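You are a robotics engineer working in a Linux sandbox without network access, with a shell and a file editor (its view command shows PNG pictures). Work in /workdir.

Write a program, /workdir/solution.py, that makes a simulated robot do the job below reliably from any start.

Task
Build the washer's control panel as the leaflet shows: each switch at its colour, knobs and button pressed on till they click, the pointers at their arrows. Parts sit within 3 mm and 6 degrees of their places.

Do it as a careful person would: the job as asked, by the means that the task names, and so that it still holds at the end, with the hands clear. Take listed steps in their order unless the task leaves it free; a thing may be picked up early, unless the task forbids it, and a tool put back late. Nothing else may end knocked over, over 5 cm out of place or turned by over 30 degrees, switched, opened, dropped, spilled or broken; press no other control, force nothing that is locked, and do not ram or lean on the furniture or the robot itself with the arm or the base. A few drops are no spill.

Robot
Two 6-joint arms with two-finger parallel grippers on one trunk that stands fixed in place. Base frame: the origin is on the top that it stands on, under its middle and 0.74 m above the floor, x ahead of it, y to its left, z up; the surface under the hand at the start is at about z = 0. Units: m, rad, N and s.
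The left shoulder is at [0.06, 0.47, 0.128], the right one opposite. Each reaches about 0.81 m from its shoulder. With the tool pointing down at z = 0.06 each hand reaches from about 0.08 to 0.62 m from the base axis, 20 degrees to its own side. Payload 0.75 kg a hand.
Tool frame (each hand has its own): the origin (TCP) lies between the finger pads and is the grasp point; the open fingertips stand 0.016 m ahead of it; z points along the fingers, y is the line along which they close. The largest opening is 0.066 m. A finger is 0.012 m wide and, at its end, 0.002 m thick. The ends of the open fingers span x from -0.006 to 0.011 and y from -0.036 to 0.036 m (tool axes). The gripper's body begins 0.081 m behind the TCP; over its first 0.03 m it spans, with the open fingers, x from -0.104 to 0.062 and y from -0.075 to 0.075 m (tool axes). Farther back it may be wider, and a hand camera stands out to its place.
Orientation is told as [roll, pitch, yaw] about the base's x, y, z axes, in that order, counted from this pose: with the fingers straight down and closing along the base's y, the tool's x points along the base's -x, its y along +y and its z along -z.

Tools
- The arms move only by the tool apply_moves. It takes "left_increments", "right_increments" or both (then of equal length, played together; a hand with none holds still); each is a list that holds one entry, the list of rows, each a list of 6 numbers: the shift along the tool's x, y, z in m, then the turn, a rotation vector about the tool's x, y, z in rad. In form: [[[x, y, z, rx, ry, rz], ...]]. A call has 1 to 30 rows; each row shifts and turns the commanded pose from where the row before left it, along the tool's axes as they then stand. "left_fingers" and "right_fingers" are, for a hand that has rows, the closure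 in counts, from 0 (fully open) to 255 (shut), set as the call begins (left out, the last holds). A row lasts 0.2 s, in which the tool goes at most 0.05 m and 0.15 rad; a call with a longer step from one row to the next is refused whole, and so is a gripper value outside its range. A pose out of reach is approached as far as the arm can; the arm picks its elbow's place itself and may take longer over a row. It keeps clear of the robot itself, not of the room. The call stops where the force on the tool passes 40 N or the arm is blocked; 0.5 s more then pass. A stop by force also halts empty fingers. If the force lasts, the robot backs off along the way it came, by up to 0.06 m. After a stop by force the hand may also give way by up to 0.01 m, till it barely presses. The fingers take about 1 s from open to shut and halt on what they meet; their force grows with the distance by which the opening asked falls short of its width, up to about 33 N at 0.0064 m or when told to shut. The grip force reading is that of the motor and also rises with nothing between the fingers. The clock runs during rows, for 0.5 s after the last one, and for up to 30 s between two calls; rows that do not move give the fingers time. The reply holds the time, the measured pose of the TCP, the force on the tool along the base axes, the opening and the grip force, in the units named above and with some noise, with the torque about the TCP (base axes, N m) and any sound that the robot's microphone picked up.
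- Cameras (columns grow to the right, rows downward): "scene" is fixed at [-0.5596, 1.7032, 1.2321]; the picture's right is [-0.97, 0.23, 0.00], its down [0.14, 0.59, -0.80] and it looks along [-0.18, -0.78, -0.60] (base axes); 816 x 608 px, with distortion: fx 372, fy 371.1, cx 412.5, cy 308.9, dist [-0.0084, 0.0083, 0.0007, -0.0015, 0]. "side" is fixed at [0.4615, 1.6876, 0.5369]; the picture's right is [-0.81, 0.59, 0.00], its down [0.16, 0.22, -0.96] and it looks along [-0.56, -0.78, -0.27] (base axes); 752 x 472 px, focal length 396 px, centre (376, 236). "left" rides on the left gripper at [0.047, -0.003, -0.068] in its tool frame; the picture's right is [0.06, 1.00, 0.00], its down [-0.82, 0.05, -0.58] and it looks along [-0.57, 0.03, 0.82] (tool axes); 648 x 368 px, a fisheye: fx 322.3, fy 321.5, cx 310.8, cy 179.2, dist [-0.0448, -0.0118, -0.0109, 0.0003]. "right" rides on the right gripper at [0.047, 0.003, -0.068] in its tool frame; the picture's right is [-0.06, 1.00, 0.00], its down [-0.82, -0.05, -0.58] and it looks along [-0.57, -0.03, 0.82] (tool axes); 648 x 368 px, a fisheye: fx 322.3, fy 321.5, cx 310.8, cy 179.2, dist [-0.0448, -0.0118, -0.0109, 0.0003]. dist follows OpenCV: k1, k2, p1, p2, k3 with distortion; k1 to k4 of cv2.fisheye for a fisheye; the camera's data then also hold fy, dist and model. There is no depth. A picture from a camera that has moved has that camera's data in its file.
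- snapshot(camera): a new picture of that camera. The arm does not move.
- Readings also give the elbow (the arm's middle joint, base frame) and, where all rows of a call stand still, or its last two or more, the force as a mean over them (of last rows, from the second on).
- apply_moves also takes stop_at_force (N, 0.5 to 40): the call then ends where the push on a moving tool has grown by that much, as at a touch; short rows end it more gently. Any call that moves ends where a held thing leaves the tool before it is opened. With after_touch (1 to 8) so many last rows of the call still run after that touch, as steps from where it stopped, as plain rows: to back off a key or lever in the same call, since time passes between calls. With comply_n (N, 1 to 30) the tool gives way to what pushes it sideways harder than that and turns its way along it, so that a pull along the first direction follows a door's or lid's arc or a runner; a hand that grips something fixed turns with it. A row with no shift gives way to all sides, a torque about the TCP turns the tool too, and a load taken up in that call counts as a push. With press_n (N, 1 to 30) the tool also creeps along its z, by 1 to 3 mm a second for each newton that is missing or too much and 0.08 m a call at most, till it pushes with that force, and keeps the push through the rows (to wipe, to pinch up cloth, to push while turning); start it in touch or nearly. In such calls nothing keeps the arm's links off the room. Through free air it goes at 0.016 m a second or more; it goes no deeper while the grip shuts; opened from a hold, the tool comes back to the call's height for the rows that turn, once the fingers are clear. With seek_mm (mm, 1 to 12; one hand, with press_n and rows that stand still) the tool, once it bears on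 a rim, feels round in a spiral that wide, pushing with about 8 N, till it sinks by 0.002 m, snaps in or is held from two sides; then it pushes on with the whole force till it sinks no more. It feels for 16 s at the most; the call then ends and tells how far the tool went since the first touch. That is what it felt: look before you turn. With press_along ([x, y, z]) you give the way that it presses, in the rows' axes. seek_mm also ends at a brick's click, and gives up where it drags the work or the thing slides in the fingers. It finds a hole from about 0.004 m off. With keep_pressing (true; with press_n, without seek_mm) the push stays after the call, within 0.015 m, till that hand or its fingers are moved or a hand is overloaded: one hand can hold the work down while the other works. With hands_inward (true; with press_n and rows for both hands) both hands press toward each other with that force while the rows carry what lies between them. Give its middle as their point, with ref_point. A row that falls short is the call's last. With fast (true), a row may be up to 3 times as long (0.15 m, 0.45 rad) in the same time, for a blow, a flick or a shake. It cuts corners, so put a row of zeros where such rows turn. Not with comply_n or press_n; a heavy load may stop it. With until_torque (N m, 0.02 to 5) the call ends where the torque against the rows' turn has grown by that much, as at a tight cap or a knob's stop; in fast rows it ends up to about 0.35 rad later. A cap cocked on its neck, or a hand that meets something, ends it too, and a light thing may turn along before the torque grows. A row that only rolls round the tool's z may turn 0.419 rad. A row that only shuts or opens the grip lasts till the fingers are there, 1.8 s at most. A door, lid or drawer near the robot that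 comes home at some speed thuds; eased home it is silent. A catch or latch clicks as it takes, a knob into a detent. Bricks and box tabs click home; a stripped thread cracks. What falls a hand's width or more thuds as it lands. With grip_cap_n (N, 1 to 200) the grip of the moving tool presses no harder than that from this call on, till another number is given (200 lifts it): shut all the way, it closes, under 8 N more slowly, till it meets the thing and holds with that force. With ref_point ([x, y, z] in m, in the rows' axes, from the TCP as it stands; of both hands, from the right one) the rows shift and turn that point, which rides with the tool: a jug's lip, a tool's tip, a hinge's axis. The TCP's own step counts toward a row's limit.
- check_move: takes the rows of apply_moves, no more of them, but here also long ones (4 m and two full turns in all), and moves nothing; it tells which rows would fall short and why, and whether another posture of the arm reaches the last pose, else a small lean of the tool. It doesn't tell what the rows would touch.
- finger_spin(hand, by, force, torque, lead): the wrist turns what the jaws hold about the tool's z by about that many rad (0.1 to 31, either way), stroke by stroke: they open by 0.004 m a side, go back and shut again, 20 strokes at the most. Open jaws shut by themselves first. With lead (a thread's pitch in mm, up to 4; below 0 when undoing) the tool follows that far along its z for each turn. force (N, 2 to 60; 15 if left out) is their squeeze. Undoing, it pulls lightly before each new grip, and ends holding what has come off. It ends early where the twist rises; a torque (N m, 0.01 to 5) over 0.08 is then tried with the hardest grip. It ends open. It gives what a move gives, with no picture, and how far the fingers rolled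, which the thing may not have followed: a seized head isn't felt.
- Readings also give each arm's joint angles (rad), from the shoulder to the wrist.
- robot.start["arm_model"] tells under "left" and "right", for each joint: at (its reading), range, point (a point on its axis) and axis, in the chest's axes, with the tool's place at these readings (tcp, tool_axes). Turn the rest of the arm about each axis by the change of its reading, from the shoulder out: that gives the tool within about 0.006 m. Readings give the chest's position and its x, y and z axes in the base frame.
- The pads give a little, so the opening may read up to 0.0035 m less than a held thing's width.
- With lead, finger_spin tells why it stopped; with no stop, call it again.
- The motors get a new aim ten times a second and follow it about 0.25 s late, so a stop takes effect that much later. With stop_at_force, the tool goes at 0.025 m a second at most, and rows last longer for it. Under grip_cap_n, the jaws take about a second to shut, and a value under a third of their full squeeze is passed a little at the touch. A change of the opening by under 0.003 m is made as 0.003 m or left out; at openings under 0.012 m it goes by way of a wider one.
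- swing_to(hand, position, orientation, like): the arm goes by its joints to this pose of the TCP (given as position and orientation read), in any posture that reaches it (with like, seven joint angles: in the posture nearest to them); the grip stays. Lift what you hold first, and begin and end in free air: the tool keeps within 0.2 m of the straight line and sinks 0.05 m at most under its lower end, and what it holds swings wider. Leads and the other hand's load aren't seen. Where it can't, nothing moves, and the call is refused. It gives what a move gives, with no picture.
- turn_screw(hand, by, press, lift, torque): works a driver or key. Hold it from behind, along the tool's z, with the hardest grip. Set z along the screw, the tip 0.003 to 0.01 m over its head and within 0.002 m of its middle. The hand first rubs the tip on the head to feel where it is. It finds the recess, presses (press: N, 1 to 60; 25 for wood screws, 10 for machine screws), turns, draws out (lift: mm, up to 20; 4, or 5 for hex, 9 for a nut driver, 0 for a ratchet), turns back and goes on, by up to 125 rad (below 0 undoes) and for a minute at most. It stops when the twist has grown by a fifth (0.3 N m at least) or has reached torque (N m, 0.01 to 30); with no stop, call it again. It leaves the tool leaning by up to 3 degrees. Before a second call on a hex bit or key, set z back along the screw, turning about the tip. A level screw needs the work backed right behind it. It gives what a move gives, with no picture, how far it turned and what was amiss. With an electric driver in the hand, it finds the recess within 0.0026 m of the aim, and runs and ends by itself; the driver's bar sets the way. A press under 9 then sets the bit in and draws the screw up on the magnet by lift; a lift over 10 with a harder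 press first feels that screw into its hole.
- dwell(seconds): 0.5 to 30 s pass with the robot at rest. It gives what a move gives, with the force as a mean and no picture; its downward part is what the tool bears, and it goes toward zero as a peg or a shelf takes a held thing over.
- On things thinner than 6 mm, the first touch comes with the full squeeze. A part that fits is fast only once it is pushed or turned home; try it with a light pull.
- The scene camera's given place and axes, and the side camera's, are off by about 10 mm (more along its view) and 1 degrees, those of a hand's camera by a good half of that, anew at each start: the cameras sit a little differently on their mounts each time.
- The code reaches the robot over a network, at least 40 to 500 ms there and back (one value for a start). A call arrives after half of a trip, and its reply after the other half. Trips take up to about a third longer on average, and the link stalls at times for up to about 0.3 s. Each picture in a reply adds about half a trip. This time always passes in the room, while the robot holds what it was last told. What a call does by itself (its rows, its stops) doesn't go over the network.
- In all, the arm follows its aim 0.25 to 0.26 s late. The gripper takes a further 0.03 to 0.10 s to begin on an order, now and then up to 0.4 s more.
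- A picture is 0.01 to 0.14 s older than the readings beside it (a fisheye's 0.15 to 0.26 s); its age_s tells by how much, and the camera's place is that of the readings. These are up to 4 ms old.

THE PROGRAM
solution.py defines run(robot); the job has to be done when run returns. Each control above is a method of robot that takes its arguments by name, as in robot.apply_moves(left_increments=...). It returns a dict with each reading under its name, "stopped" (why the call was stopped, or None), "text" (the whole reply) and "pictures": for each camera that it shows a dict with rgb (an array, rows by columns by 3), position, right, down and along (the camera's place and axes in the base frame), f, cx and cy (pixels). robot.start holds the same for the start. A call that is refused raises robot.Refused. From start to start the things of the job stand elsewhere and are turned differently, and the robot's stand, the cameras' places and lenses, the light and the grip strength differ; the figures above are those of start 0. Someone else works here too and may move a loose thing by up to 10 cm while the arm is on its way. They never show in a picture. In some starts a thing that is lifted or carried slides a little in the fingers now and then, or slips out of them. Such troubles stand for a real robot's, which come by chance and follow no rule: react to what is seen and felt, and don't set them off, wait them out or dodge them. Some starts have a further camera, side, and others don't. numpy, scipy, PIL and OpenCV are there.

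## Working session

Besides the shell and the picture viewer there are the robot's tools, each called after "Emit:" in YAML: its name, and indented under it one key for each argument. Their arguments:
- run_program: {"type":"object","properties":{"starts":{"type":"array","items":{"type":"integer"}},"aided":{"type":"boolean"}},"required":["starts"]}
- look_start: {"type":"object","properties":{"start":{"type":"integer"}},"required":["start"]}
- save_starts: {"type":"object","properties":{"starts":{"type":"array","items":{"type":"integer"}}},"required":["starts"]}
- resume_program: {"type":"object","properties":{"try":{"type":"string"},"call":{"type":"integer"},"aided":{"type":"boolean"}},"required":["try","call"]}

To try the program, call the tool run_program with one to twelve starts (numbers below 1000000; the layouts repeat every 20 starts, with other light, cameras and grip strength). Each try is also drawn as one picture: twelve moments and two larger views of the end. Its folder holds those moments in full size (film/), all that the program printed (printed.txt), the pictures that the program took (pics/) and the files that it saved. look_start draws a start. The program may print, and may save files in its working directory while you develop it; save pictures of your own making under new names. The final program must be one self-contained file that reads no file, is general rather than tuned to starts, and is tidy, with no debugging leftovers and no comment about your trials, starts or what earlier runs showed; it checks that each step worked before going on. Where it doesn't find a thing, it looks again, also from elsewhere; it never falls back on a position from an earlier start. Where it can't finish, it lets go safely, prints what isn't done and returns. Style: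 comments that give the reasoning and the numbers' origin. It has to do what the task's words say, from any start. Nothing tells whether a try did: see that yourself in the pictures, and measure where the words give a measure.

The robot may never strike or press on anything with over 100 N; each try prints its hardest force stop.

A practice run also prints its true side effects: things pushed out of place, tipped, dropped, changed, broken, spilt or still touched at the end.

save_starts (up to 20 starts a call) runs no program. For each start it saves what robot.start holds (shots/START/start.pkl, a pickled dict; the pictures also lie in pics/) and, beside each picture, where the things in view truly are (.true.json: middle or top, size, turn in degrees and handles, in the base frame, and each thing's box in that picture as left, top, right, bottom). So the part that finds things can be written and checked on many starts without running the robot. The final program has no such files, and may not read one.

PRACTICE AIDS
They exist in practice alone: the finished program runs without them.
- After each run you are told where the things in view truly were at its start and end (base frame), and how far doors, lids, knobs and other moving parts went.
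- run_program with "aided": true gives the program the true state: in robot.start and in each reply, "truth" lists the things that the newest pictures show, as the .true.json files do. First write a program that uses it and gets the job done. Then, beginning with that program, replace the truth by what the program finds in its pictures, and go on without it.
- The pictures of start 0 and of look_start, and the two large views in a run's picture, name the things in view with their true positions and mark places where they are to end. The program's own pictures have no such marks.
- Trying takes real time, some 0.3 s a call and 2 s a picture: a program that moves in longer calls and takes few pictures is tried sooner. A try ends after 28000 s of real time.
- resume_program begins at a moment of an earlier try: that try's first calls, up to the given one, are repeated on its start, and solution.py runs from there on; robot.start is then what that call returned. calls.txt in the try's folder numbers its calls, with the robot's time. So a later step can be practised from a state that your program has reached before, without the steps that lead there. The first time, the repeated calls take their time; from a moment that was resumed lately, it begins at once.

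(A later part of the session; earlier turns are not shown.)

Emit:
run_program:
  starts: [312,313,314,315,316,317,318,319,300,301]

```text
start 312: the program ran to its end; ended at 1130 s after 567 calls; force stops 0; side effects: none; picture: runs/018_start312/film.png
truly, at the start (base frame, m): panel chassis middle [0.31, 0.048, 0.021], turned 27.0 degrees; blue switch middle [0.397, 0.456, 0.026], turned -82.0 degrees; red switch middle [0.337, 0.374, 0.026], turned 34.0 degrees; black switch middle [0.394, 0.222, 0.022], turned -71.0 degrees; yellow switch middle [0.252, 0.426, 0.026], turned -76.0 degrees; green switch middle [0.224, 0.227, 0.022], turned -19.0 degrees; printed fascia middle [0.323, -0.279, 0.025], turned -1.0 degrees; small knob middle [0.236, -0.195, 0.014], turned 61.0 degrees; small knob middle [0.268, -0.137, 0.014], turned -131.0 degrees; large knob middle [0.324, -0.168, 0.014], turned -76.0 degrees; small knob middle [0.402, -0.118, 0.014], turned 33.0 degrees; start button middle [0.436, -0.169, 0.012], turned -91.0 degrees; beige knob tray middle [0.323, -0.213, 0.007], turned -91.0 degrees; panel leaflet middle [0.592, 0.09, 0.133], turned -90.0 degrees; beige switch tray middle [0.332, 0.395, 0.006], turned -90.0 degrees
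truly, at the end (base frame, m): panel chassis middle [0.319, -0.018, 0.021], turned -2.0 degrees; blue switch middle [0.219, -0.01, 0.029], turned -2.0 degrees; red switch middle [0.271, -0.012, 0.029], turned -2.0 degrees; black switch middle [0.327, -0.013, 0.029], turned -2.0 degrees; yellow switch middle [0.382, -0.015, 0.029], turned -1.0 degrees; green switch middle [0.427, -0.016, 0.029], turned -2.0 degrees; printed fascia middle [0.318, -0.018, 0.045], turned -2.0 degrees; small knob middle [0.382, -0.02, 0.048], turned -2.0 degrees; small knob middle [0.219, -0.015, 0.048], turned -2.0 degrees; large knob middle [0.327, -0.018, 0.048], turned -1.0 degrees; small knob middle [0.271, -0.017, 0.048], turned -1.0 degrees; start button middle [0.427, -0.021, 0.046], turned -91.0 degrees; beige switch tray middle [0.332, 0.395, 0.006], turned -90.0 degrees; beige knob tray middle [0.324, -0.214, 0.007], turned -91.0 degrees; panel leaflet middle [0.592, 0.09, 0.133], turned -90.0 degrees
The panel is built.

start 313: the program ran to its end; ended at 1104 s after 597 calls; force stops 0; side effects: none; picture: runs/018_start313/film.png
truly, at the start (base frame, m): panel chassis middle [0.36, 0.106, 0.021], turned -24.0 degrees; blue switch middle [0.436, 0.455, 0.026], turned -79.0 degrees; red switch middle [0.391, 0.37, 0.026], turned -12.0 degrees; black switch middle [0.456, 0.303, 0.026], turned -115.0 degrees; yellow switch middle [0.277, 0.346, 0.026], turned -149.0 degrees; green switch middle [0.274, 0.283, 0.026], turned 93.0 degrees; printed fascia middle [0.382, -0.281, 0.025], turned 0.0 degrees; small knob middle [0.303, -0.206, 0.014], turned -52.0 degrees; small knob middle [0.327, -0.109, 0.014], turned 111.0 degrees; large knob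 middle [0.385, -0.197, 0.014], turned -119.0 degrees; small knob middle [0.45, -0.055, 0.01], turned -110.0 degrees; start button middle [0.494, -0.17, 0.012], turned -90.0 degrees; beige knob tray middle [0.382, -0.215, 0.007], turned -90.0 degrees; beige switch tray middle [0.374, 0.39, 0.006], turned -87.0 degrees; panel leaflet middle [0.648, 0.093, 0.133], turned -90.0 degrees
truly, at the end (base frame, m): panel chassis middle [0.25, 0.006, 0.021], turned 12.0 degrees; blue switch middle [0.151, -0.009, 0.029], turned 12.0 degrees; red switch middle [0.202, 0.002, 0.029], turned 12.0 degrees; black switch middle [0.257, 0.012, 0.029], turned 12.0 degrees; yellow switch middle [0.311, 0.024, 0.029], turned 11.0 degrees; green switch middle [0.355, 0.033, 0.029], turned 11.0 degrees; printed fascia middle [0.25, 0.006, 0.045], turned 12.0 degrees; small knob middle [0.152, -0.014, 0.048], turned 12.0 degrees; small knob middle [0.203, -0.003, 0.048], turned 11.0 degrees; large knob middle [0.258, 0.008, 0.048], turned 12.0 degrees; small knob middle [0.312, 0.019, 0.048], turned 11.0 degrees; start button middle [0.356, 0.028, 0.046], turned -78.0 degrees; beige switch tray middle [0.374, 0.391, 0.006], turned -87.0 degrees; beige knob tray middle [0.382, -0.215, 0.007], turned -90.0 degrees; panel leaflet middle [0.648, 0.093, 0.133], turned -90.0 degrees
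The panel is built.

start 314: the program ran to its end; ended at 1184 s after 652 calls; force stops 0; side effects: none; picture: runs/018_start314/film.png
truly, at the start (base frame, m): panel chassis middle [0.353, 0.112, 0.021], turned 129.0 degrees; blue switch middle [0.392, 0.456, 0.026], turned -83.0 degrees; red switch middle [0.307, 0.432, 0.026], turned 1.0 degrees; black switch middle [0.404, 0.288, 0.026], turned 124.0 degrees; yellow switch middle [0.247, 0.428, 0.026], turned -77.0 degrees; green switch middle [0.248, 0.292, 0.026], turned 113.0 degrees; printed fascia middle [0.278, -0.335, 0.024], turned 162.0 degrees; small knob middle [0.22, -0.17, 0.014], turned -65.0 degrees; small knob middle [0.253, -0.111, 0.014], turned 175.0 degrees; large knob middle [0.332, -0.17, 0.014], turned -75.0 degrees; small knob middle [0.357, -0.109, 0.014], turned -77.0 degrees; start button middle [0.444, -0.17, 0.012], turned -90.0 degrees; beige knob tray middle [0.332, -0.215, 0.007], turned -90.0 degrees; panel leaflet middle [0.592, 0.09, 0.133], turned -90.0 degrees; beige switch tray middle [0.327, 0.396, 0.006], turned -91.0 degrees
truly, at the end (base frame, m): panel chassis middle [0.259, 0.065, 0.021], turned 165.0 degrees; blue switch middle [0.355, 0.034, 0.029], turned 165.0 degrees; red switch middle [0.305, 0.047, 0.029], turned 165.0 degrees; black switch middle [0.25, 0.062, 0.029], turned 165.0 degrees; yellow switch middle [0.197, 0.076, 0.029], turned 166.0 degrees; green switch middle [0.153, 0.088, 0.029], turned 165.0 degrees; printed fascia middle [0.259, 0.065, 0.045], turned 165.0 degrees; small knob middle [0.198, 0.08, 0.048], turned 166.0 degrees; small knob middle [0.306, 0.052, 0.048], turned 165.0 degrees; large knob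 middle [0.252, 0.066, 0.048], turned 166.0 degrees; small knob middle [0.356, 0.039, 0.048], turned 166.0 degrees; start button middle [0.155, 0.092, 0.046], turned 74.0 degrees; beige switch tray middle [0.327, 0.396, 0.006], turned -91.0 degrees; beige knob tray middle [0.332, -0.215, 0.007], turned -90.0 degrees; panel leaflet middle [0.592, 0.09, 0.133], turned -90.0 degrees
The panel is built.

start 315: the program ran to its end; ended at 1059 s after 583 calls; force stops 0; side effects: none; picture: runs/018_start315/film.png
truly, at the start (base frame, m): panel chassis middle [0.372, 0.159, 0.021], turned 19.0 degrees; blue switch middle [0.447, 0.456, 0.026], turned -82.0 degrees; red switch middle [0.385, 0.395, 0.026], turned 40.0 degrees; black switch middle [0.468, 0.3, 0.026], turned -74.0 degrees; yellow switch middle [0.305, 0.444, 0.026], turned 106.0 degrees; green switch middle [0.284, 0.376, 0.026], turned -64.0 degrees; printed fascia middle [0.42, -0.335, 0.025], turned -180.0 degrees; small knob middle [0.278, -0.213, 0.014], turned -53.0 degrees; small knob middle [0.424, -0.048, 0.01], turned 11.0 degrees; large knob middle [0.427, -0.192, 0.014], turned 61.0 degrees; small knob middle [0.46, -0.11, 0.014], turned -137.0 degrees; start button middle [0.494, -0.17, 0.012], turned -90.0 degrees; beige knob tray middle [0.382, -0.215, 0.007], turned -90.0 degrees; beige switch tray middle [0.382, 0.395, 0.006], turned -90.0 degrees; panel leaflet middle [0.642, 0.09, 0.133], turned -90.0 degrees
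truly, at the end (base frame, m): panel chassis middle [0.25, 0.002, 0.021], turned 34.0 degrees; blue switch middle [0.165, -0.05, 0.029], turned 34.0 degrees; red switch middle [0.208, -0.02, 0.029], turned 34.0 degrees; black switch middle [0.254, 0.011, 0.029], turned 35.0 degrees; yellow switch middle [0.3, 0.042, 0.029], turned 34.0 degrees; green switch middle [0.337, 0.068, 0.029], turned 35.0 degrees; printed fascia middle [0.251, 0.003, 0.045], turned 34.0 degrees; small knob middle [0.168, -0.054, 0.048], turned 34.0 degrees; small knob middle [0.302, 0.038, 0.048], turned 35.0 degrees; large knob middle [0.257, 0.006, 0.048], turned 34.0 degrees; small knob middle [0.211, -0.025, 0.048], turned 35.0 degrees; start button middle [0.34, 0.064, 0.046], turned -56.0 degrees; beige switch tray middle [0.382, 0.395, 0.006], turned -90.0 degrees; beige knob tray middle [0.382, -0.215, 0.007], turned -90.0 degrees; panel leaflet middle [0.642, 0.09, 0.133], turned -90.0 degrees
The panel is built.

start 316: the program ran to its end; ended at 1175 s after 612 calls; force stops 0; side effects: none; picture: runs/018_start316/film.png
truly, at the start (base frame, m): panel chassis middle [0.234, 0.022, 0.021], turned -12.0 degrees; blue switch middle [0.372, 0.36, 0.026], turned -78.0 degrees; red switch middle [0.307, 0.274, 0.026], turned -30.0 degrees; black switch middle [0.38, 0.24, 0.026], turned -82.0 degrees; yellow switch middle [0.235, 0.263, 0.026], turned -126.0 degrees; green switch middle [0.285, 0.188, 0.026], turned 77.0 degrees; printed fascia middle [0.409, -0.429, 0.025], turned -154.0 degrees; small knob middle [0.22, -0.244, 0.014], turned -50.0 degrees; small knob middle [0.273, -0.3, 0.014], turned -18.0 degrees; large knob middle [0.37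, -0.137, 0.01], turned -48.0 degrees; small knob middle [0.385, -0.255, 0.014], turned -29.0 degrees; start button middle [0.441, -0.284, 0.012], turned -89.0 degrees; panel leaflet middle [0.592, -0.01, 0.133], turned -90.0 degrees; beige switch tray middle [0.311, 0.295, 0.006], turned -86.0 degrees; beige knob tray middle [0.33, -0.331, 0.007], turned -89.0 degrees
truly, at the end (base frame, m): panel chassis middle [0.237, -0.023, 0.021], turned -28.0 degrees; blue switch middle [0.151, 0.029, 0.029], turned -28.0 degrees; red switch middle [0.197, 0.004, 0.029], turned -28.0 degrees; black switch middle [0.246, -0.022, 0.029], turned -28.0 degrees; yellow switch middle [0.295, -0.048, 0.029], turned -28.0 degrees; green switch middle [0.335, -0.069, 0.029], turned -28.0 degrees; printed fascia middle [0.237, -0.023, 0.045], turned -28.0 degrees; small knob middle [0.149, 0.024, 0.048], turned -28.0 degrees; small knob middle [0.194, 0.0, 0.048], turned -28.0 degrees; large knob middle [0.244, -0.027, 0.048], turned -28.0 degrees; small knob middle [0.293, -0.053, 0.048], turned -28.0 degrees; start button middle [0.333, -0.073, 0.046], turned -112.0 degrees; beige knob tray middle [0.329, -0.331, 0.007], turned -89.0 degrees; beige switch tray middle [0.311, 0.295, 0.006], turned -86.0 degrees; blue tape gun middle [0.111, 0.694, 0.029], turned 10.0 degrees; panel leaflet middle [0.592, -0.01, 0.133], turned -90.0 degrees
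The panel is built.

start 317: the program ran to its end; ended at 1151 s after 608 calls; force stops 0; side effects: none; picture: runs/018_start317/film.png
truly, at the start (base frame, m): panel chassis middle [0.231, 0.126, 0.021], turned 6.0 degrees; blue switch middle [0.39, 0.468, 0.026], turned -85.0 degrees; red switch middle [0.339, 0.411, 0.026], turned -49.0 degrees; black switch middle [0.373, 0.31, 0.026], turned 83.0 degrees; yellow switch middle [0.232, 0.431, 0.026], turned -47.0 degrees; green switch middle [0.261, 0.373, 0.026], turned 18.0 degrees; printed fascia middle [0.34, -0.32, 0.025], turned 36.0 degrees; small knob middle [0.22, -0.17, 0.014], turned -65.0 degrees; small knob middle [0.276, -0.14, 0.014], turned -130.0 degrees; large knob middle [0.33, -0.112, 0.014], turned 3.0 degrees; small knob middle [0.382, -0.114, 0.014], turned -117.0 degrees; start button middle [0.444, -0.17, 0.012], turned -90.0 degrees; beige knob tray middle [0.332, -0.215, 0.007], turned -90.0 degrees; panel leaflet middle [0.597, 0.106, 0.133], turned -91.0 degrees; beige switch tray middle [0.321, 0.411, 0.006], turned -93.0 degrees
truly, at the end (base frame, m): panel chassis middle [0.252, -0.009, 0.021], turned 1.0 degrees; blue switch middle [0.152, -0.005, 0.029], turned 1.0 degrees; red switch middle [0.204, -0.004, 0.029], turned 1.0 degrees; black switch middle [0.26, -0.003, 0.029], turned 1.0 degrees; yellow switch middle [0.315, -0.003, 0.029], turned 0.0 degrees; green switch middle [0.36, -0.003, 0.029], turned 1.0 degrees; printed fascia middle [0.253, -0.008, 0.045], turned 1.0 degrees; small knob middle [0.315, -0.008, 0.048], turned 0.0 degrees; small knob middle [0.205, -0.009, 0.048], turned 0.0 degrees; large knob middle [0.261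, -0.008, 0.048], turned 0.0 degrees; small knob middle [0.153, -0.01, 0.048], turned 1.0 degrees; start button middle [0.36, -0.008, 0.046], turned -105.0 degrees; beige switch tray middle [0.321, 0.411, 0.006], turned -93.0 degrees; beige knob tray middle [0.332, -0.215, 0.007], turned -90.0 degrees; panel leaflet middle [0.597, 0.106, 0.133], turned -91.0 degrees
The panel is built.

start 318: the program ran to its end; ended at 1156 s after 592 calls; force stops 0; side effects: none; picture: runs/018_start318/film.png
truly, at the start (base frame, m): panel chassis middle [0.248, 0.032, 0.021], turned 119.0 degrees; blue switch middle [0.397, 0.406, 0.026], turned -82.0 degrees; red switch middle [0.327, 0.344, 0.026], turned -100.0 degrees; black switch middle [0.359, 0.284, 0.026], turned 93.0 degrees; yellow switch middle [0.232, 0.379, 0.026], turned 114.0 degrees; green switch middle [0.278, 0.31, 0.026], turned 92.0 degrees; printed fascia middle [0.286, -0.347, 0.025], turned 167.0 degrees; small knob middle [0.225, -0.164, 0.014], turned -15.0 degrees; small knob middle [0.288, -0.164, 0.014], turned 53.0 degrees; large knob middle [0.332, -0.22, 0.014], turned -75.0 degrees; small knob middle [0.388, -0.19, 0.014], turned -30.0 degrees; start button middle [0.444, -0.22, 0.012], turned -90.0 degrees; panel leaflet middle [0.592, 0.04, 0.133], turned -90.0 degrees; beige knob tray middle [0.332, -0.265, 0.007], turned -90.0 degrees; beige switch tray middle [0.332, 0.345, 0.006], turned -90.0 degrees
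truly, at the end (base frame, m): panel chassis middle [0.248, 0.032, 0.021], turned 119.0 degrees; blue switch middle [0.293, -0.057, 0.029], turned 119.0 degrees; red switch middle [0.268, -0.012, 0.029], turned 119.0 degrees; black switch middle [0.239, 0.037, 0.029], turned 119.0 degrees; yellow switch middle [0.213, 0.084, 0.029], turned 119.0 degrees; green switch middle [0.191, 0.124, 0.029], turned 119.0 degrees; printed fascia middle [0.248, 0.033, 0.045], turned 119.0 degrees; small knob middle [0.272, -0.009, 0.048], turned 119.0 degrees; small knob middle [0.297, -0.055, 0.048], turned 120.0 degrees; large knob middle [0.244, 0.039, 0.048], turned 120.0 degrees; small knob middle [0.217, 0.087, 0.048], turned 121.0 degrees; start button middle [0.195, 0.127, 0.046], turned 31.0 degrees; beige switch tray middle [0.332, 0.345, 0.006], turned -90.0 degrees; beige knob tray middle [0.332, -0.265, 0.007], turned -90.0 degrees; panel leaflet middle [0.592, 0.04, 0.133], turned -90.0 degrees
The panel is built.

start 319: the program ran to its end; ended at 1183 s after 614 calls; force stops 0; side effects: none; picture: runs/018_start319/film.png
truly, at the start (base frame, m): panel chassis middle [0.302, 0.145, 0.021], turned -13.0 degrees; blue switch middle [0.397, 0.456, 0.026], turned -82.0 degrees; red switch middle [0.327, 0.394, 0.026], turned -100.0 degrees; black switch middle [0.37, 0.327, 0.026], turned 56.0 degrees; yellow switch middle [0.243, 0.442, 0.026], turned 123.0 degrees; green switch middle [0.298, 0.304, 0.026], turned 57.0 degrees; printed fascia middle [0.399, -0.309, 0.025], turned 158.0 degrees; small knob middle [0.239, -0.052, 0.01], turned -45.0 degrees; small knob middle [0.276, -0.14, 0.014], turned -130.0 degrees; large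 knob middle [0.344, -0.037, 0.01], turned 10.0 degrees; small knob middle [0.394, -0.126, 0.014], turned 106.0 degrees; start button middle [0.444, -0.17, 0.012], turned -90.0 degrees; beige switch tray middle [0.332, 0.395, 0.006], turned -90.0 degrees; beige knob tray middle [0.332, -0.215, 0.007], turned -90.0 degrees; panel leaflet middle [0.601, 0.084, 0.133], turned -90.0 degrees
truly, at the end (base frame, m): panel chassis middle [0.243, 0.031, 0.021], turned 10.0 degrees; blue switch middle [0.144, 0.018, 0.029], turned 10.0 degrees; red switch middle [0.195, 0.028, 0.029], turned 10.0 degrees; black switch middle [0.25, 0.037, 0.029], turned 10.0 degrees; yellow switch middle [0.305, 0.047, 0.029], turned 10.0 degrees; green switch middle [0.349, 0.055, 0.029], turned 10.0 degrees; printed fascia middle [0.243, 0.031, 0.045], turned 10.0 degrees; small knob middle [0.305, 0.042, 0.048], turned 9.0 degrees; small knob middle [0.145, 0.013, 0.048], turned 10.0 degrees; large knob middle [0.251, 0.032, 0.048], turned 10.0 degrees; small knob middle [0.196, 0.023, 0.048], turned 12.0 degrees; start button middle [0.35, 0.05, 0.046], turned -78.0 degrees; beige switch tray middle [0.332, 0.395, 0.006], turned -90.0 degrees; beige knob tray middle [0.333, -0.216, 0.007], turned -90.0 degrees; panel leaflet middle [0.601, 0.084, 0.133], turned -90.0 degrees
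The panel is built.

start 300: the program ran to its end; ended at 1150 s after 612 calls; force stops 0; side effects: none; picture: runs/018_start300/film.png
truly, at the start (base frame, m): panel chassis middle [0.234, 0.089, 0.021], turned -87.0 degrees; blue switch middle [0.39, 0.447, 0.026], turned -83.0 degrees; red switch middle [0.334, 0.395, 0.026], turned 27.0 degrees; black switch middle [0.388, 0.326, 0.026], turned -87.0 degrees; yellow switch middle [0.22, 0.364, 0.026], turned -4.0 degrees; green switch middle [0.297, 0.314, 0.026], turned -122.0 degrees; printed fascia middle [0.39, -0.3, 0.025], turned 165.0 degrees; small knob middle [0.229, -0.193, 0.014], turned 173.0 degrees; small knob middle [0.253, -0.138, 0.014], turned -132.0 degrees; large knob middle [0.308, -0.17, 0.014], turned -77.0 degrees; small knob middle [0.361, -0.179, 0.014], turned 86.0 degrees; start button middle [0.42, -0.174, 0.012], turned -92.0 degrees; beige knob tray middle [0.306, -0.215, 0.007], turned -92.0 degrees; panel leaflet middle [0.592, 0.09, 0.133], turned -90.0 degrees; beige switch tray middle [0.324, 0.387, 0.006], turned -91.0 degrees
truly, at the end (base frame, m): panel chassis middle [0.315, -0.015, 0.021], turned -2.0 degrees; blue switch middle [0.216, -0.006, 0.029], turned -3.0 degrees; red switch middle [0.268, -0.008, 0.029], turned -2.0 degrees; black switch middle [0.324, -0.01, 0.029], turned -2.0 degrees; yellow switch middle [0.379, -0.012, 0.029], turned -2.0 degrees; green switch middle [0.423, -0.014, 0.029], turned -1.0 degrees; printed fascia middle [0.316, -0.014, 0.045], turned -2.0 degrees; small knob middle [0.378, -0.017, 0.048], turned -2.0 degrees; small knob middle [0.216, -0.011, 0.048], turned -3.0 degrees; large knob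 middle [0.324, -0.015, 0.048], turned -2.0 degrees; small knob middle [0.268, -0.013, 0.048], turned -3.0 degrees; start button middle [0.423, -0.019, 0.046], turned -95.0 degrees; beige switch tray middle [0.324, 0.387, 0.006], turned -91.0 degrees; beige knob tray middle [0.306, -0.215, 0.007], turned -92.0 degrees; panel leaflet middle [0.592, 0.09, 0.133], turned -90.0 degrees
The panel is built.

start 301: the program ran to its end; ended at 1198 s after 620 calls; force stops 0; side effects: none; picture: runs/018_start301/film.png
truly, at the start (base frame, m): panel chassis middle [0.349, 0.04, 0.021], turned 167.0 degrees; blue switch middle [0.427, 0.397, 0.026], turned -83.0 degrees; red switch middle [0.337, 0.374, 0.026], turned -57.0 degrees; black switch middle [0.403, 0.324, 0.026], turned -58.0 degrees; yellow switch middle [0.281, 0.369, 0.026], turned -77.0 degrees; green switch middle [0.283, 0.227, 0.026], turned 89.0 degrees; printed fascia middle [0.448, -0.365, 0.024], turned -149.0 degrees; small knob middle [0.292, -0.094, 0.01], turned 116.0 degrees; small knob middle [0.331, -0.158, 0.014], turned 85.0 degrees; large knob middle [0.376, -0.09, 0.01], turned -136.0 degrees; small knob middle [0.435, -0.176, 0.014], turned 6.0 degrees; start button middle [0.494, -0.22, 0.012], turned -90.0 degrees; beige knob tray middle [0.382, -0.265, 0.007], turned -90.0 degrees; beige switch tray middle [0.361, 0.337, 0.006], turned -91.0 degrees; panel leaflet middle [0.642, 0.04, 0.133], turned -90.0 degrees
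truly, at the end (base frame, m): panel chassis middle [0.349, 0.041, 0.021], turned 167.0 degrees; blue switch middle [0.446, 0.014, 0.029], turned 167.0 degrees; red switch middle [0.396, 0.025, 0.029], turned 168.0 degrees; black switch middle [0.34, 0.037, 0.029], turned 168.0 degrees; yellow switch middle [0.287, 0.049, 0.029], turned 168.0 degrees; green switch middle [0.243, 0.06, 0.029], turned 167.0 degrees; printed fascia middle [0.35, 0.041, 0.045], turned 167.0 degrees; small knob middle [0.288, 0.054, 0.048], turned 169.0 degrees; small knob middle [0.447, 0.019, 0.048], turned 167.0 degrees; large knob middle [0.341, 0.042, 0.048], turned 169.0 degrees; small knob middle [0.397, 0.03, 0.048], turned 168.0 degrees; start button middle [0.244, 0.065, 0.046], turned 77.0 degrees; beige switch tray middle [0.361, 0.337, 0.006], turned -91.0 degrees; beige knob tray middle [0.382, -0.265, 0.007], turned -90.0 degrees
The panel is built.
```

Emit:
run_program:
  starts: [302,303,304,305,306,307,308,309,310,311]

```text
start 302: the program ran to its end; ended at 1088 s after 600 calls; force stops 0; side effects: none; picture: runs/019_start302/film.png
truly, at the start (base frame, m): panel chassis middle [0.296, -0.066, 0.021], turned 4.0 degrees; blue switch middle [0.397, 0.356, 0.026], turned -82.0 degrees; red switch middle [0.329, 0.282, 0.026], turned 86.0 degrees; black switch middle [0.379, 0.146, 0.022], turned 99.0 degrees; yellow switch middle [0.251, 0.292, 0.026], turned 95.0 degrees; green switch middle [0.216, 0.206, 0.026], turned 143.0 degrees; printed fascia middle [0.332, -0.381, 0.025], turned 0.0 degrees; small knob middle [0.22, -0.27, 0.014], turned -65.0 degrees; small knob middle [0.28, -0.269, 0.014], turned 179.0 degrees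; large knob middle [0.332, -0.27, 0.014], turned -75.0 degrees; small knob middle [0.395, -0.291, 0.014], turned 86.0 degrees; start button middle [0.444, -0.27, 0.012], turned -90.0 degrees; beige knob tray middle [0.332, -0.315, 0.007], turned -90.0 degrees; beige switch tray middle [0.332, 0.295, 0.006], turned -90.0 degrees; blue tape gun middle [0.111, 0.694, 0.029], turned 10.0 degrees
truly, at the end (base frame, m): panel chassis middle [0.26, 0.004, 0.021], turned 42.0 degrees; blue switch middle [0.182, -0.059, 0.029], turned 42.0 degrees; red switch middle [0.221, -0.024, 0.029], turned 42.0 degrees; black switch middle [0.262, 0.013, 0.029], turned 41.0 degrees; yellow switch middle [0.303, 0.049, 0.029], turned 41.0 degrees; green switch middle [0.337, 0.079, 0.029], turned 42.0 degrees; printed fascia middle [0.26, 0.004, 0.045], turned 42.0 degrees; small knob middle [0.185, -0.063, 0.048], turned 42.0 degrees; small knob middle [0.307, 0.045, 0.048], turned 41.0 degrees; large knob middle [0.265, 0.009, 0.048], turned 42.0 degrees; small knob middle [0.224, -0.028, 0.048], turned 41.0 degrees; start button middle [0.34, 0.076, 0.046], turned -47.0 degrees; beige knob tray middle [0.332, -0.315, 0.007], turned -90.0 degrees; beige switch tray middle [0.332, 0.295, 0.006], turned -90.0 degrees; blue tape gun middle [0.111, 0.694, 0.029], turned 10.0 degrees
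The panel is built.

start 303: the program ran to its end; ended at 1088 s after 611 calls; force stops 0; side effects: none; picture: runs/019_start303/film.png
truly, at the start (base frame, m): panel chassis middle [0.235, 0.119, 0.021], turned 16.0 degrees; blue switch middle [0.397, 0.456, 0.026], turned -82.0 degrees; red switch middle [0.337, 0.366, 0.026], turned 11.0 degrees; black switch middle [0.387, 0.248, 0.022], turned -37.0 degrees; yellow switch middle [0.252, 0.426, 0.026], turned -76.0 degrees; green switch middle [0.222, 0.317, 0.026], turned -172.0 degrees; printed fascia middle [0.274, -0.334, 0.024], turned -174.0 degrees; small knob middle [0.231, -0.187, 0.014], turned -122.0 degrees; small knob middle [0.255, -0.11, 0.014], turned 47.0 degrees; large knob middle [0.361, -0.233, 0.014], turned 172.0 degrees; small knob middle [0.398, -0.041, 0.01], turned -78.0 degrees; start button middle [0.444, -0.17, 0.012], turned -90.0 degrees; beige knob tray middle [0.332, -0.215, 0.007], turned -90.0 degrees; panel leaflet middle [0.592, 0.09, 0.133], turned -90.0 degrees; beige switch tray middle [0.332, 0.395, 0.006], turned -90.0 degrees
truly, at the end (base frame, m): panel chassis middle [0.234, -0.004, 0.021], turned 20.0 degrees; blue switch middle [0.138, -0.033, 0.029], turned 20.0 degrees; red switch middle [0.187, -0.015, 0.029], turned 20.0 degrees; black switch middle [0.24, 0.003, 0.029], turned 19.0 degrees; yellow switch middle [0.292, 0.021, 0.029], turned 20.0 degrees; green switch middle [0.334, 0.037, 0.029], turned 20.0 degrees; printed fascia middle [0.234, -0.004, 0.045], turned 20.0 degrees; small knob middle [0.293, 0.016, 0.048], turned 21.0 degrees; small knob middle [0.14, -0.037, 0.048], turned 20.0 degrees; large knob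 middle [0.241, -0.002, 0.048], turned 19.0 degrees; small knob middle [0.189, -0.02, 0.048], turned 20.0 degrees; start button middle [0.336, 0.032, 0.046], turned -70.0 degrees; beige switch tray middle [0.332, 0.395, 0.006], turned -90.0 degrees; beige knob tray middle [0.332, -0.215, 0.007], turned -90.0 degrees; panel leaflet middle [0.592, 0.09, 0.133], turned -90.0 degrees
The panel is built.

start 304: the program ran to its end; ended at 1115 s after 607 calls; force stops 0; side effects: none; picture: runs/019_start304/film.png
truly, at the start (base frame, m): panel chassis middle [0.258, 0.15, 0.021], turned 12.0 degrees; blue switch middle [0.397, 0.456, 0.026], turned -82.0 degrees; red switch middle [0.327, 0.394, 0.026], turned -100.0 degrees; black switch middle [0.407, 0.361, 0.026], turned 115.0 degrees; yellow switch middle [0.271, 0.417, 0.026], turned -81.0 degrees; green switch middle [0.224, 0.309, 0.026], turned -38.0 degrees; printed fascia middle [0.332, -0.281, 0.025], turned 0.0 degrees; small knob middle [0.22, -0.17, 0.014], turned -65.0 degrees; small knob middle [0.276, -0.14, 0.014], turned -130.0 degrees; large knob middle [0.345, -0.199, 0.014], turned -72.0 degrees; small knob middle [0.367, -0.037, 0.01], turned 170.0 degrees; start button middle [0.444, -0.17, 0.012], turned -90.0 degrees; beige knob tray middle [0.332, -0.215, 0.007], turned -90.0 degrees; panel leaflet middle [0.592, 0.09, 0.133], turned -90.0 degrees; beige switch tray middle [0.332, 0.395, 0.006], turned -90.0 degrees
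truly, at the end (base frame, m): panel chassis middle [0.243, 0.012, 0.021], turned 18.0 degrees; blue switch middle [0.146, -0.014, 0.029], turned 18.0 degrees; red switch middle [0.196, 0.002, 0.029], turned 18.0 degrees; black switch middle [0.249, 0.019, 0.029], turned 18.0 degrees; yellow switch middle [0.301, 0.035, 0.029], turned 18.0 degrees; green switch middle [0.344, 0.05, 0.029], turned 18.0 degrees; printed fascia middle [0.243, 0.012, 0.045], turned 18.0 degrees; small knob middle [0.148, -0.019, 0.048], turned 17.0 degrees; small knob middle [0.198, -0.003, 0.048], turned 18.0 degrees; large knob middle [0.251, 0.014, 0.048], turned 19.0 degrees; small knob middle [0.303, 0.031, 0.048], turned 19.0 degrees; start button middle [0.346, 0.045, 0.046], turned -70.0 degrees; beige switch tray middle [0.332, 0.395, 0.006], turned -90.0 degrees; beige knob tray middle [0.332, -0.215, 0.007], turned -90.0 degrees; panel leaflet middle [0.592, 0.09, 0.133], turned -90.0 degrees
The panel is built.

start 305: the program ran to its end; ended at 1185 s after 605 calls; force stops 0; side effects: none; picture: runs/019_start305/film.png
truly, at the start (base frame, m): panel chassis middle [0.242, 0.111, 0.021], turned -157.0 degrees; blue switch middle [0.391, 0.447, 0.026], turned -85.0 degrees; red switch middle [0.326, 0.401, 0.026], turned -90.0 degrees; black switch middle [0.346, 0.291, 0.026], turned -108.0 degrees; yellow switch middle [0.214, 0.419, 0.026], turned 134.0 degrees; green switch middle [0.227, 0.308, 0.026], turned -121.0 degrees; printed fascia middle [0.426, -0.32, 0.024], turned 0.0 degrees; small knob middle [0.283, -0.056, 0.01], turned 124.0 degrees; small knob middle [0.25, -0.161, 0.014], turned -128.0 degrees; large knob middle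 [0.296, -0.219, 0.014], turned -7.0 degrees; small knob middle [0.369, -0.193, 0.014], turned -147.0 degrees; start button middle [0.419, -0.184, 0.012], turned -88.0 degrees; beige knob tray middle [0.309, -0.233, 0.007], turned -88.0 degrees; panel leaflet middle [0.592, 0.09, 0.133], turned -90.0 degrees; beige switch tray middle [0.324, 0.39, 0.006], turned -93.0 degrees
truly, at the end (base frame, m): panel chassis middle [0.264, 0.026, 0.021], turned 163.0 degrees; blue switch middle [0.358, -0.008, 0.029], turned 163.0 degrees; red switch middle [0.309, 0.008, 0.029], turned 163.0 degrees; black switch middle [0.255, 0.024, 0.029], turned 163.0 degrees; yellow switch middle [0.202, 0.04, 0.029], turned 163.0 degrees; green switch middle [0.159, 0.053, 0.029], turned 163.0 degrees; printed fascia middle [0.264, 0.027, 0.045], turned 163.0 degrees; small knob middle [0.204, 0.045, 0.048], turned 163.0 degrees; small knob middle [0.31, 0.013, 0.048], turned 163.0 degrees; large knob middle [0.256, 0.028, 0.048], turned 164.0 degrees; small knob middle [0.36, -0.003, 0.048], turned 163.0 degrees; start button middle [0.161, 0.058, 0.046], turned 80.0 degrees; beige switch tray middle [0.324, 0.39, 0.006], turned -93.0 degrees; beige knob tray middle [0.309, -0.234, 0.007], turned -88.0 degrees; panel leaflet middle [0.592, 0.09, 0.133], turned -90.0 degrees
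The panel is built.

start 306: the program ran to its end; ended at 1171 s after 617 calls; force stops 0; side effects: none; picture: runs/019_start306/film.png
truly, at the start (base frame, m): panel chassis middle [0.341, -0.004, 0.021], turned -94.0 degrees; blue switch middle [0.435, 0.367, 0.026], turned -79.0 degrees; red switch middle [0.386, 0.316, 0.026], turned -70.0 degrees; black switch middle [0.457, 0.12, 0.022], turned 124.0 degrees; yellow switch middle [0.302, 0.342, 0.026], turned -82.0 degrees; green switch middle [0.354, 0.205, 0.026], turned 63.0 degrees; printed fascia middle [0.395, -0.46, 0.025], turned -3.0 degrees; small knob middle [0.272, -0.311, 0.014], turned 71.0 degrees; small knob middle [0.309, -0.26, 0.014], turned -134.0 degrees; large knob middle [0.363, -0.293, 0.014], turned -79.0 degrees; small knob middle [0.421, -0.267, 0.014], turned -34.0 degrees; start button middle [0.475, -0.3, 0.012], turned -94.0 degrees; beige knob tray middle [0.36, -0.338, 0.007], turned -94.0 degrees; beige switch tray middle [0.373, 0.303, 0.006], turned -87.0 degrees; panel leaflet middle [0.642, -0.01, 0.133], turned -90.0 degrees
truly, at the end (base frame, m): panel chassis middle [0.226, -0.012, 0.021], turned -136.0 degrees; blue switch middle [0.302, 0.054, 0.029], turned -136.0 degrees; red switch middle [0.265, 0.018, 0.029], turned -136.0 degrees; black switch middle [0.224, -0.021, 0.029], turned -136.0 degrees; yellow switch middle [0.185, -0.059, 0.029], turned -136.0 degrees; green switch middle [0.152, -0.09, 0.029], turned -136.0 degrees; printed fascia middle [0.226, -0.012, 0.045], turned -136.0 degrees; small knob middle [0.299, 0.058, 0.048], turned -136.0 degrees; small knob middle [0.261, 0.022, 0.048], turned -136.0 degrees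; large knob middle [0.221, -0.017, 0.048], turned -136.0 degrees; small knob middle [0.181, -0.055, 0.048], turned -136.0 degrees; start button middle [0.149, -0.086, 0.046], turned 128.0 degrees; beige knob tray middle [0.36, -0.338, 0.007], turned -94.0 degrees; beige switch tray middle [0.373, 0.303, 0.006], turned -87.0 degrees; blue tape gun middle [0.161, 0.694, 0.029], turned 10.0 degrees
The panel is built.

start 307: the program ran to its end; ended at 1230 s after 611 calls; force stops 0; side effects: none; picture: runs/019_start307/film.png
truly, at the start (base frame, m): panel chassis middle [0.303, -0.029, 0.021], turned 180.0 degrees; blue switch middle [0.433, 0.424, 0.026], turned -82.0 degrees; red switch middle [0.34, 0.343, 0.026], turned 121.0 degrees; black switch middle [0.433, 0.304, 0.026], turned -86.0 degrees; yellow switch middle [0.288, 0.394, 0.026], turned -76.0 degrees; green switch middle [0.282, 0.197, 0.022], turned 33.0 degrees; printed fascia middle [0.328, -0.41, 0.021], turned 22.0 degrees; small knob middle [0.271, -0.207, 0.014], turned 47.0 degrees; small knob middle [0.326, -0.19, 0.014], turned -130.0 degrees; large knob middle [0.385, -0.26, 0.014], turned 29.0 degrees; small knob middle [0.451, -0.185, 0.014], turned -18.0 degrees; start button middle [0.494, -0.22, 0.012], turned -90.0 degrees; beige knob tray middle [0.382, -0.265, 0.007], turned -90.0 degrees; panel leaflet middle [0.642, 0.04, 0.133], turned -90.0 degrees; beige switch tray middle [0.368, 0.363, 0.006], turned -90.0 degrees
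truly, at the end (base frame, m): panel chassis middle [0.258, 0.007, 0.021], turned -166.0 degrees; blue switch middle [0.356, 0.025, 0.029], turned -166.0 degrees; red switch middle [0.306, 0.013, 0.029], turned -166.0 degrees; black switch middle [0.251, 0.0, 0.029], turned -166.0 degrees; yellow switch middle [0.198, -0.013, 0.029], turned -166.0 degrees; green switch middle [0.154, -0.023, 0.029], turned -166.0 degrees; printed fascia middle [0.257, 0.007, 0.045], turned -166.0 degrees; small knob middle [0.197, -0.008, 0.048], turned -166.0 degrees; small knob middle [0.355, 0.03, 0.048], turned -166.0 degrees; large knob middle [0.25, 0.005, 0.048], turned -166.0 degrees; small knob middle [0.305, 0.018, 0.048], turned -166.0 degrees; start button middle [0.153, -0.018, 0.046], turned 106.0 degrees; beige switch tray middle [0.368, 0.363, 0.006], turned -90.0 degrees; beige knob tray middle [0.382, -0.265, 0.007], turned -90.0 degrees
The panel is built.

start 308: the program ran to its end; ended at 1033 s after 584 calls; force stops 0; side effects: none; picture: runs/019_start308/film.png
truly, at the start (base frame, m): panel chassis middle [0.281, 0.073, 0.021], turned -147.0 degrees; blue switch middle [0.397, 0.456, 0.026], turned -82.0 degrees; red switch middle [0.327, 0.394, 0.026], turned -100.0 degrees; black switch middle [0.361, 0.306, 0.026], turned -119.0 degrees; yellow switch middle [0.258, 0.408, 0.026], turned 91.0 degrees; green switch middle [0.233, 0.229, 0.022], turned 145.0 degrees; printed fascia middle [0.376, -0.331, 0.025], turned -13.0 degrees; small knob middle [0.22, -0.17, 0.014], turned -65.0 degrees; small knob middle [0.276, -0.14, 0.014], turned -130.0 degrees; large knob middle [0.332, -0.17, 0.014], turned -75.0 degrees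; small knob middle [0.397, -0.185, 0.014], turned -110.0 degrees; start button middle [0.444, -0.17, 0.012], turned -90.0 degrees; beige knob tray middle [0.332, -0.215, 0.007], turned -90.0 degrees; panel leaflet middle [0.596, 0.097, 0.133], turned -91.0 degrees; beige switch tray middle [0.332, 0.395, 0.006], turned -90.0 degrees
truly, at the end (base frame, m): panel chassis middle [0.287, -0.014, 0.021], turned 177.0 degrees; blue switch middle [0.386, -0.025, 0.029], turned 177.0 degrees; red switch middle [0.335, -0.021, 0.029], turned 177.0 degrees; black switch middle [0.279, -0.018, 0.029], turned 177.0 degrees; yellow switch middle [0.224, -0.015, 0.029], turned 177.0 degrees; green switch middle [0.179, -0.012, 0.029], turned 177.0 degrees; printed fascia middle [0.287, -0.013, 0.045], turned 177.0 degrees; small knob middle [0.335, -0.016, 0.048], turned 177.0 degrees; small knob middle [0.387, -0.02, 0.048], turned 177.0 degrees; large knob middle [0.279, -0.013, 0.048], turned 177.0 degrees; small knob middle [0.224, -0.01, 0.048], turned 177.0 degrees; start button middle [0.179, -0.007, 0.046], turned 79.0 degrees; beige switch tray middle [0.332, 0.395, 0.006], turned -90.0 degrees; beige knob tray middle [0.332, -0.215, 0.007], turned -90.0 degrees; panel leaflet middle [0.596, 0.097, 0.133], turned -91.0 degrees
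The panel is built.

start 309: the program ran to its end; ended at 960 s after 546 calls; force stops 0; side effects: none; picture: runs/019_start309/film.png
truly, at the start (base frame, m): panel chassis middle [0.29, 0.099, 0.021], turned -40.0 degrees; blue switch middle [0.397, 0.456, 0.026], turned -82.0 degrees; red switch middle [0.331, 0.353, 0.026], turned -100.0 degrees; black switch middle [0.397, 0.336, 0.026], turned -86.0 degrees; yellow switch middle [0.303, 0.42, 0.026], turned -52.0 degrees; green switch middle [0.224, 0.328, 0.026], turned -73.0 degrees; printed fascia middle [0.389, -0.313, 0.025], turned 17.0 degrees; small knob middle [0.22, -0.17, 0.014], turned -65.0 degrees; small knob middle [0.276, -0.14, 0.014], turned -130.0 degrees; large knob middle [0.332, -0.17, 0.014], turned -75.0 degrees; small knob middle [0.359, -0.119, 0.014], turned 108.0 degrees; start button middle [0.444, -0.17, 0.012], turned -90.0 degrees; beige knob tray middle [0.332, -0.215, 0.007], turned -90.0 degrees; panel leaflet middle [0.592, 0.09, 0.133], turned -90.0 degrees; beige switch tray middle [0.332, 0.395, 0.006], turned -90.0 degrees
truly, at the end (base frame, m): panel chassis middle [0.29, -0.013, 0.021], turned 5.0 degrees; blue switch middle [0.19, -0.016, 0.029], turned 5.0 degrees; red switch middle [0.242, -0.012, 0.029], turned 5.0 degrees; black switch middle [0.298, -0.007, 0.029], turned 5.0 degrees; yellow switch middle [0.353, -0.002, 0.029], turned 5.0 degrees; green switch middle [0.397, 0.002, 0.029], turned 5.0 degrees; printed fascia middle [0.291, -0.012, 0.045], turned 5.0 degrees; small knob middle [0.353, -0.007, 0.048], turned 5.0 degrees; small knob middle [0.191, -0.021, 0.048], turned 5.0 degrees; large knob middle [0.298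, -0.012, 0.048], turned 5.0 degrees; small knob middle [0.242, -0.017, 0.048], turned 4.0 degrees; start button middle [0.398, -0.003, 0.046], turned -87.0 degrees; beige switch tray middle [0.332, 0.395, 0.006], turned -90.0 degrees; beige knob tray middle [0.332, -0.214, 0.007], turned -90.0 degrees; panel leaflet middle [0.592, 0.09, 0.133], turned -90.0 degrees
The panel is built.

start 310: the program ran to its end; ended at 1125 s after 587 calls; force stops 0; side effects: none; picture: runs/019_start310/film.png
truly, at the start (base frame, m): panel chassis middle [0.296, 0.063, 0.021], turned 12.0 degrees; blue switch middle [0.39, 0.446, 0.026], turned -85.0 degrees; red switch middle [0.317, 0.389, 0.026], turned -103.0 degrees; black switch middle [0.354, 0.301, 0.026], turned -67.0 degrees; yellow switch middle [0.215, 0.422, 0.026], turned 150.0 degrees; green switch middle [0.24, 0.343, 0.026], turned -99.0 degrees; printed fascia middle [0.319, -0.312, 0.025], turned 14.0 degrees; small knob middle [0.22, -0.17, 0.014], turned -65.0 degrees; small knob middle [0.276, -0.14, 0.014], turned -130.0 degrees; large knob middle [0.332, -0.17, 0.014], turned -75.0 degrees; small knob middle [0.355, -0.115, 0.014], turned 30.0 degrees; start button middle [0.444, -0.17, 0.012], turned -90.0 degrees; beige knob tray middle [0.332, -0.215, 0.007], turned -90.0 degrees; panel leaflet middle [0.592, 0.09, 0.133], turned -90.0 degrees; beige switch tray middle [0.322, 0.389, 0.006], turned -93.0 degrees
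truly, at the end (base frame, m): panel chassis middle [0.243, 0.004, 0.021], turned 21.0 degrees; blue switch middle [0.148, -0.026, 0.029], turned 21.0 degrees; red switch middle [0.196, -0.008, 0.029], turned 21.0 degrees; black switch middle [0.248, 0.011, 0.029], turned 21.0 degrees; yellow switch middle [0.3, 0.031, 0.029], turned 21.0 degrees; green switch middle [0.342, 0.048, 0.029], turned 21.0 degrees; printed fascia middle [0.243, 0.005, 0.045], turned 21.0 degrees; small knob middle [0.198, -0.013, 0.048], turned 21.0 degrees; small knob middle [0.149, -0.031, 0.048], turned 21.0 degrees; large knob middle [0.25, 0.007, 0.048], turned 21.0 degrees; small knob middle [0.301, 0.026, 0.048], turned 21.0 degrees; start button middle [0.344, 0.043, 0.046], turned -67.0 degrees; beige switch tray middle [0.322, 0.389, 0.006], turned -93.0 degrees; beige knob tray middle [0.332, -0.215, 0.007], turned -90.0 degrees; panel leaflet middle [0.592, 0.09, 0.133], turned -90.0 degrees
The panel is built.

start 311: the program ran to its end; ended at 1175 s after 593 calls; force stops 0; side effects: none; picture: runs/019_start311/film.png
truly, at the start (base frame, m): panel chassis middle [0.342, 0.082, 0.021], turned -45.0 degrees; blue switch middle [0.397, 0.456, 0.026], turned -82.0 degrees; red switch middle [0.333, 0.425, 0.026], turned 25.0 degrees; black switch middle [0.373, 0.292, 0.026], turned -76.0 degrees; yellow switch middle [0.217, 0.363, 0.026], turned 123.0 degrees; green switch middle [0.228, 0.314, 0.026], turned 87.0 degrees; printed fascia middle [0.317, -0.278, 0.025], turned 4.0 degrees; small knob middle [0.221, -0.194, 0.014], turned 5.0 degrees; small knob middle [0.253, -0.14, 0.014], turned -126.0 degrees; large knob middle [0.311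, -0.167, 0.014], turned -71.0 degrees; small knob middle [0.368, -0.102, 0.014], turned 146.0 degrees; start button middle [0.422, -0.16, 0.012], turned -86.0 degrees; beige knob tray middle [0.313, -0.212, 0.007], turned -86.0 degrees; panel leaflet middle [0.592, 0.09, 0.133], turned -90.0 degrees; beige switch tray middle [0.332, 0.395, 0.006], turned -90.0 degrees
truly, at the end (base frame, m): panel chassis middle [0.272, -0.019, 0.021], turned 8.0 degrees; blue switch middle [0.173, -0.028, 0.029], turned 8.0 degrees; red switch middle [0.224, -0.021, 0.029], turned 9.0 degrees; black switch middle [0.28, -0.013, 0.029], turned 8.0 degrees; yellow switch middle [0.334, -0.005, 0.029], turned 8.0 degrees; green switch middle [0.379, 0.002, 0.029], turned 8.0 degrees; printed fascia middle [0.272, -0.019, 0.045], turned 8.0 degrees; small knob middle [0.225, -0.026, 0.048], turned 9.0 degrees; small knob middle [0.174, -0.033, 0.048], turned 8.0 degrees; large knob middle [0.281, -0.018, 0.048], turned 7.0 degrees; small knob middle [0.335, -0.01, 0.048], turned 8.0 degrees; start button middle [0.38, -0.003, 0.046], turned -74.0 degrees; beige switch tray middle [0.332, 0.395, 0.006], turned -90.0 degrees; beige knob tray middle [0.314, -0.214, 0.007], turned -87.0 degrees; panel leaflet middle [0.592, 0.09, 0.133], turned -90.0 degrees
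The panel is built.
```

```bash
cd /workdir; ls runs/018_start315; python3 - <<'E'
import cv2,glob,numpy as np
ims=[]
for s in (312,313,314,315,316,317,318,319,300):
    f=sorted(glob.glob(f'runs/018_start{s}/pics/*_right.png'))[-2]
    im=cv2.imread(f); cv2.putText(im,str(s),(60,30),0,0.9,(0,0,255),2); ims.append(im)
cv2.imwrite('v/a.png',np.vstack([np.hstack(ims[i:i+3]) for i in (0,3,6)]))
E
```

```text
calls.txt
film
film.png
pics
printed.txt
solution.py
```

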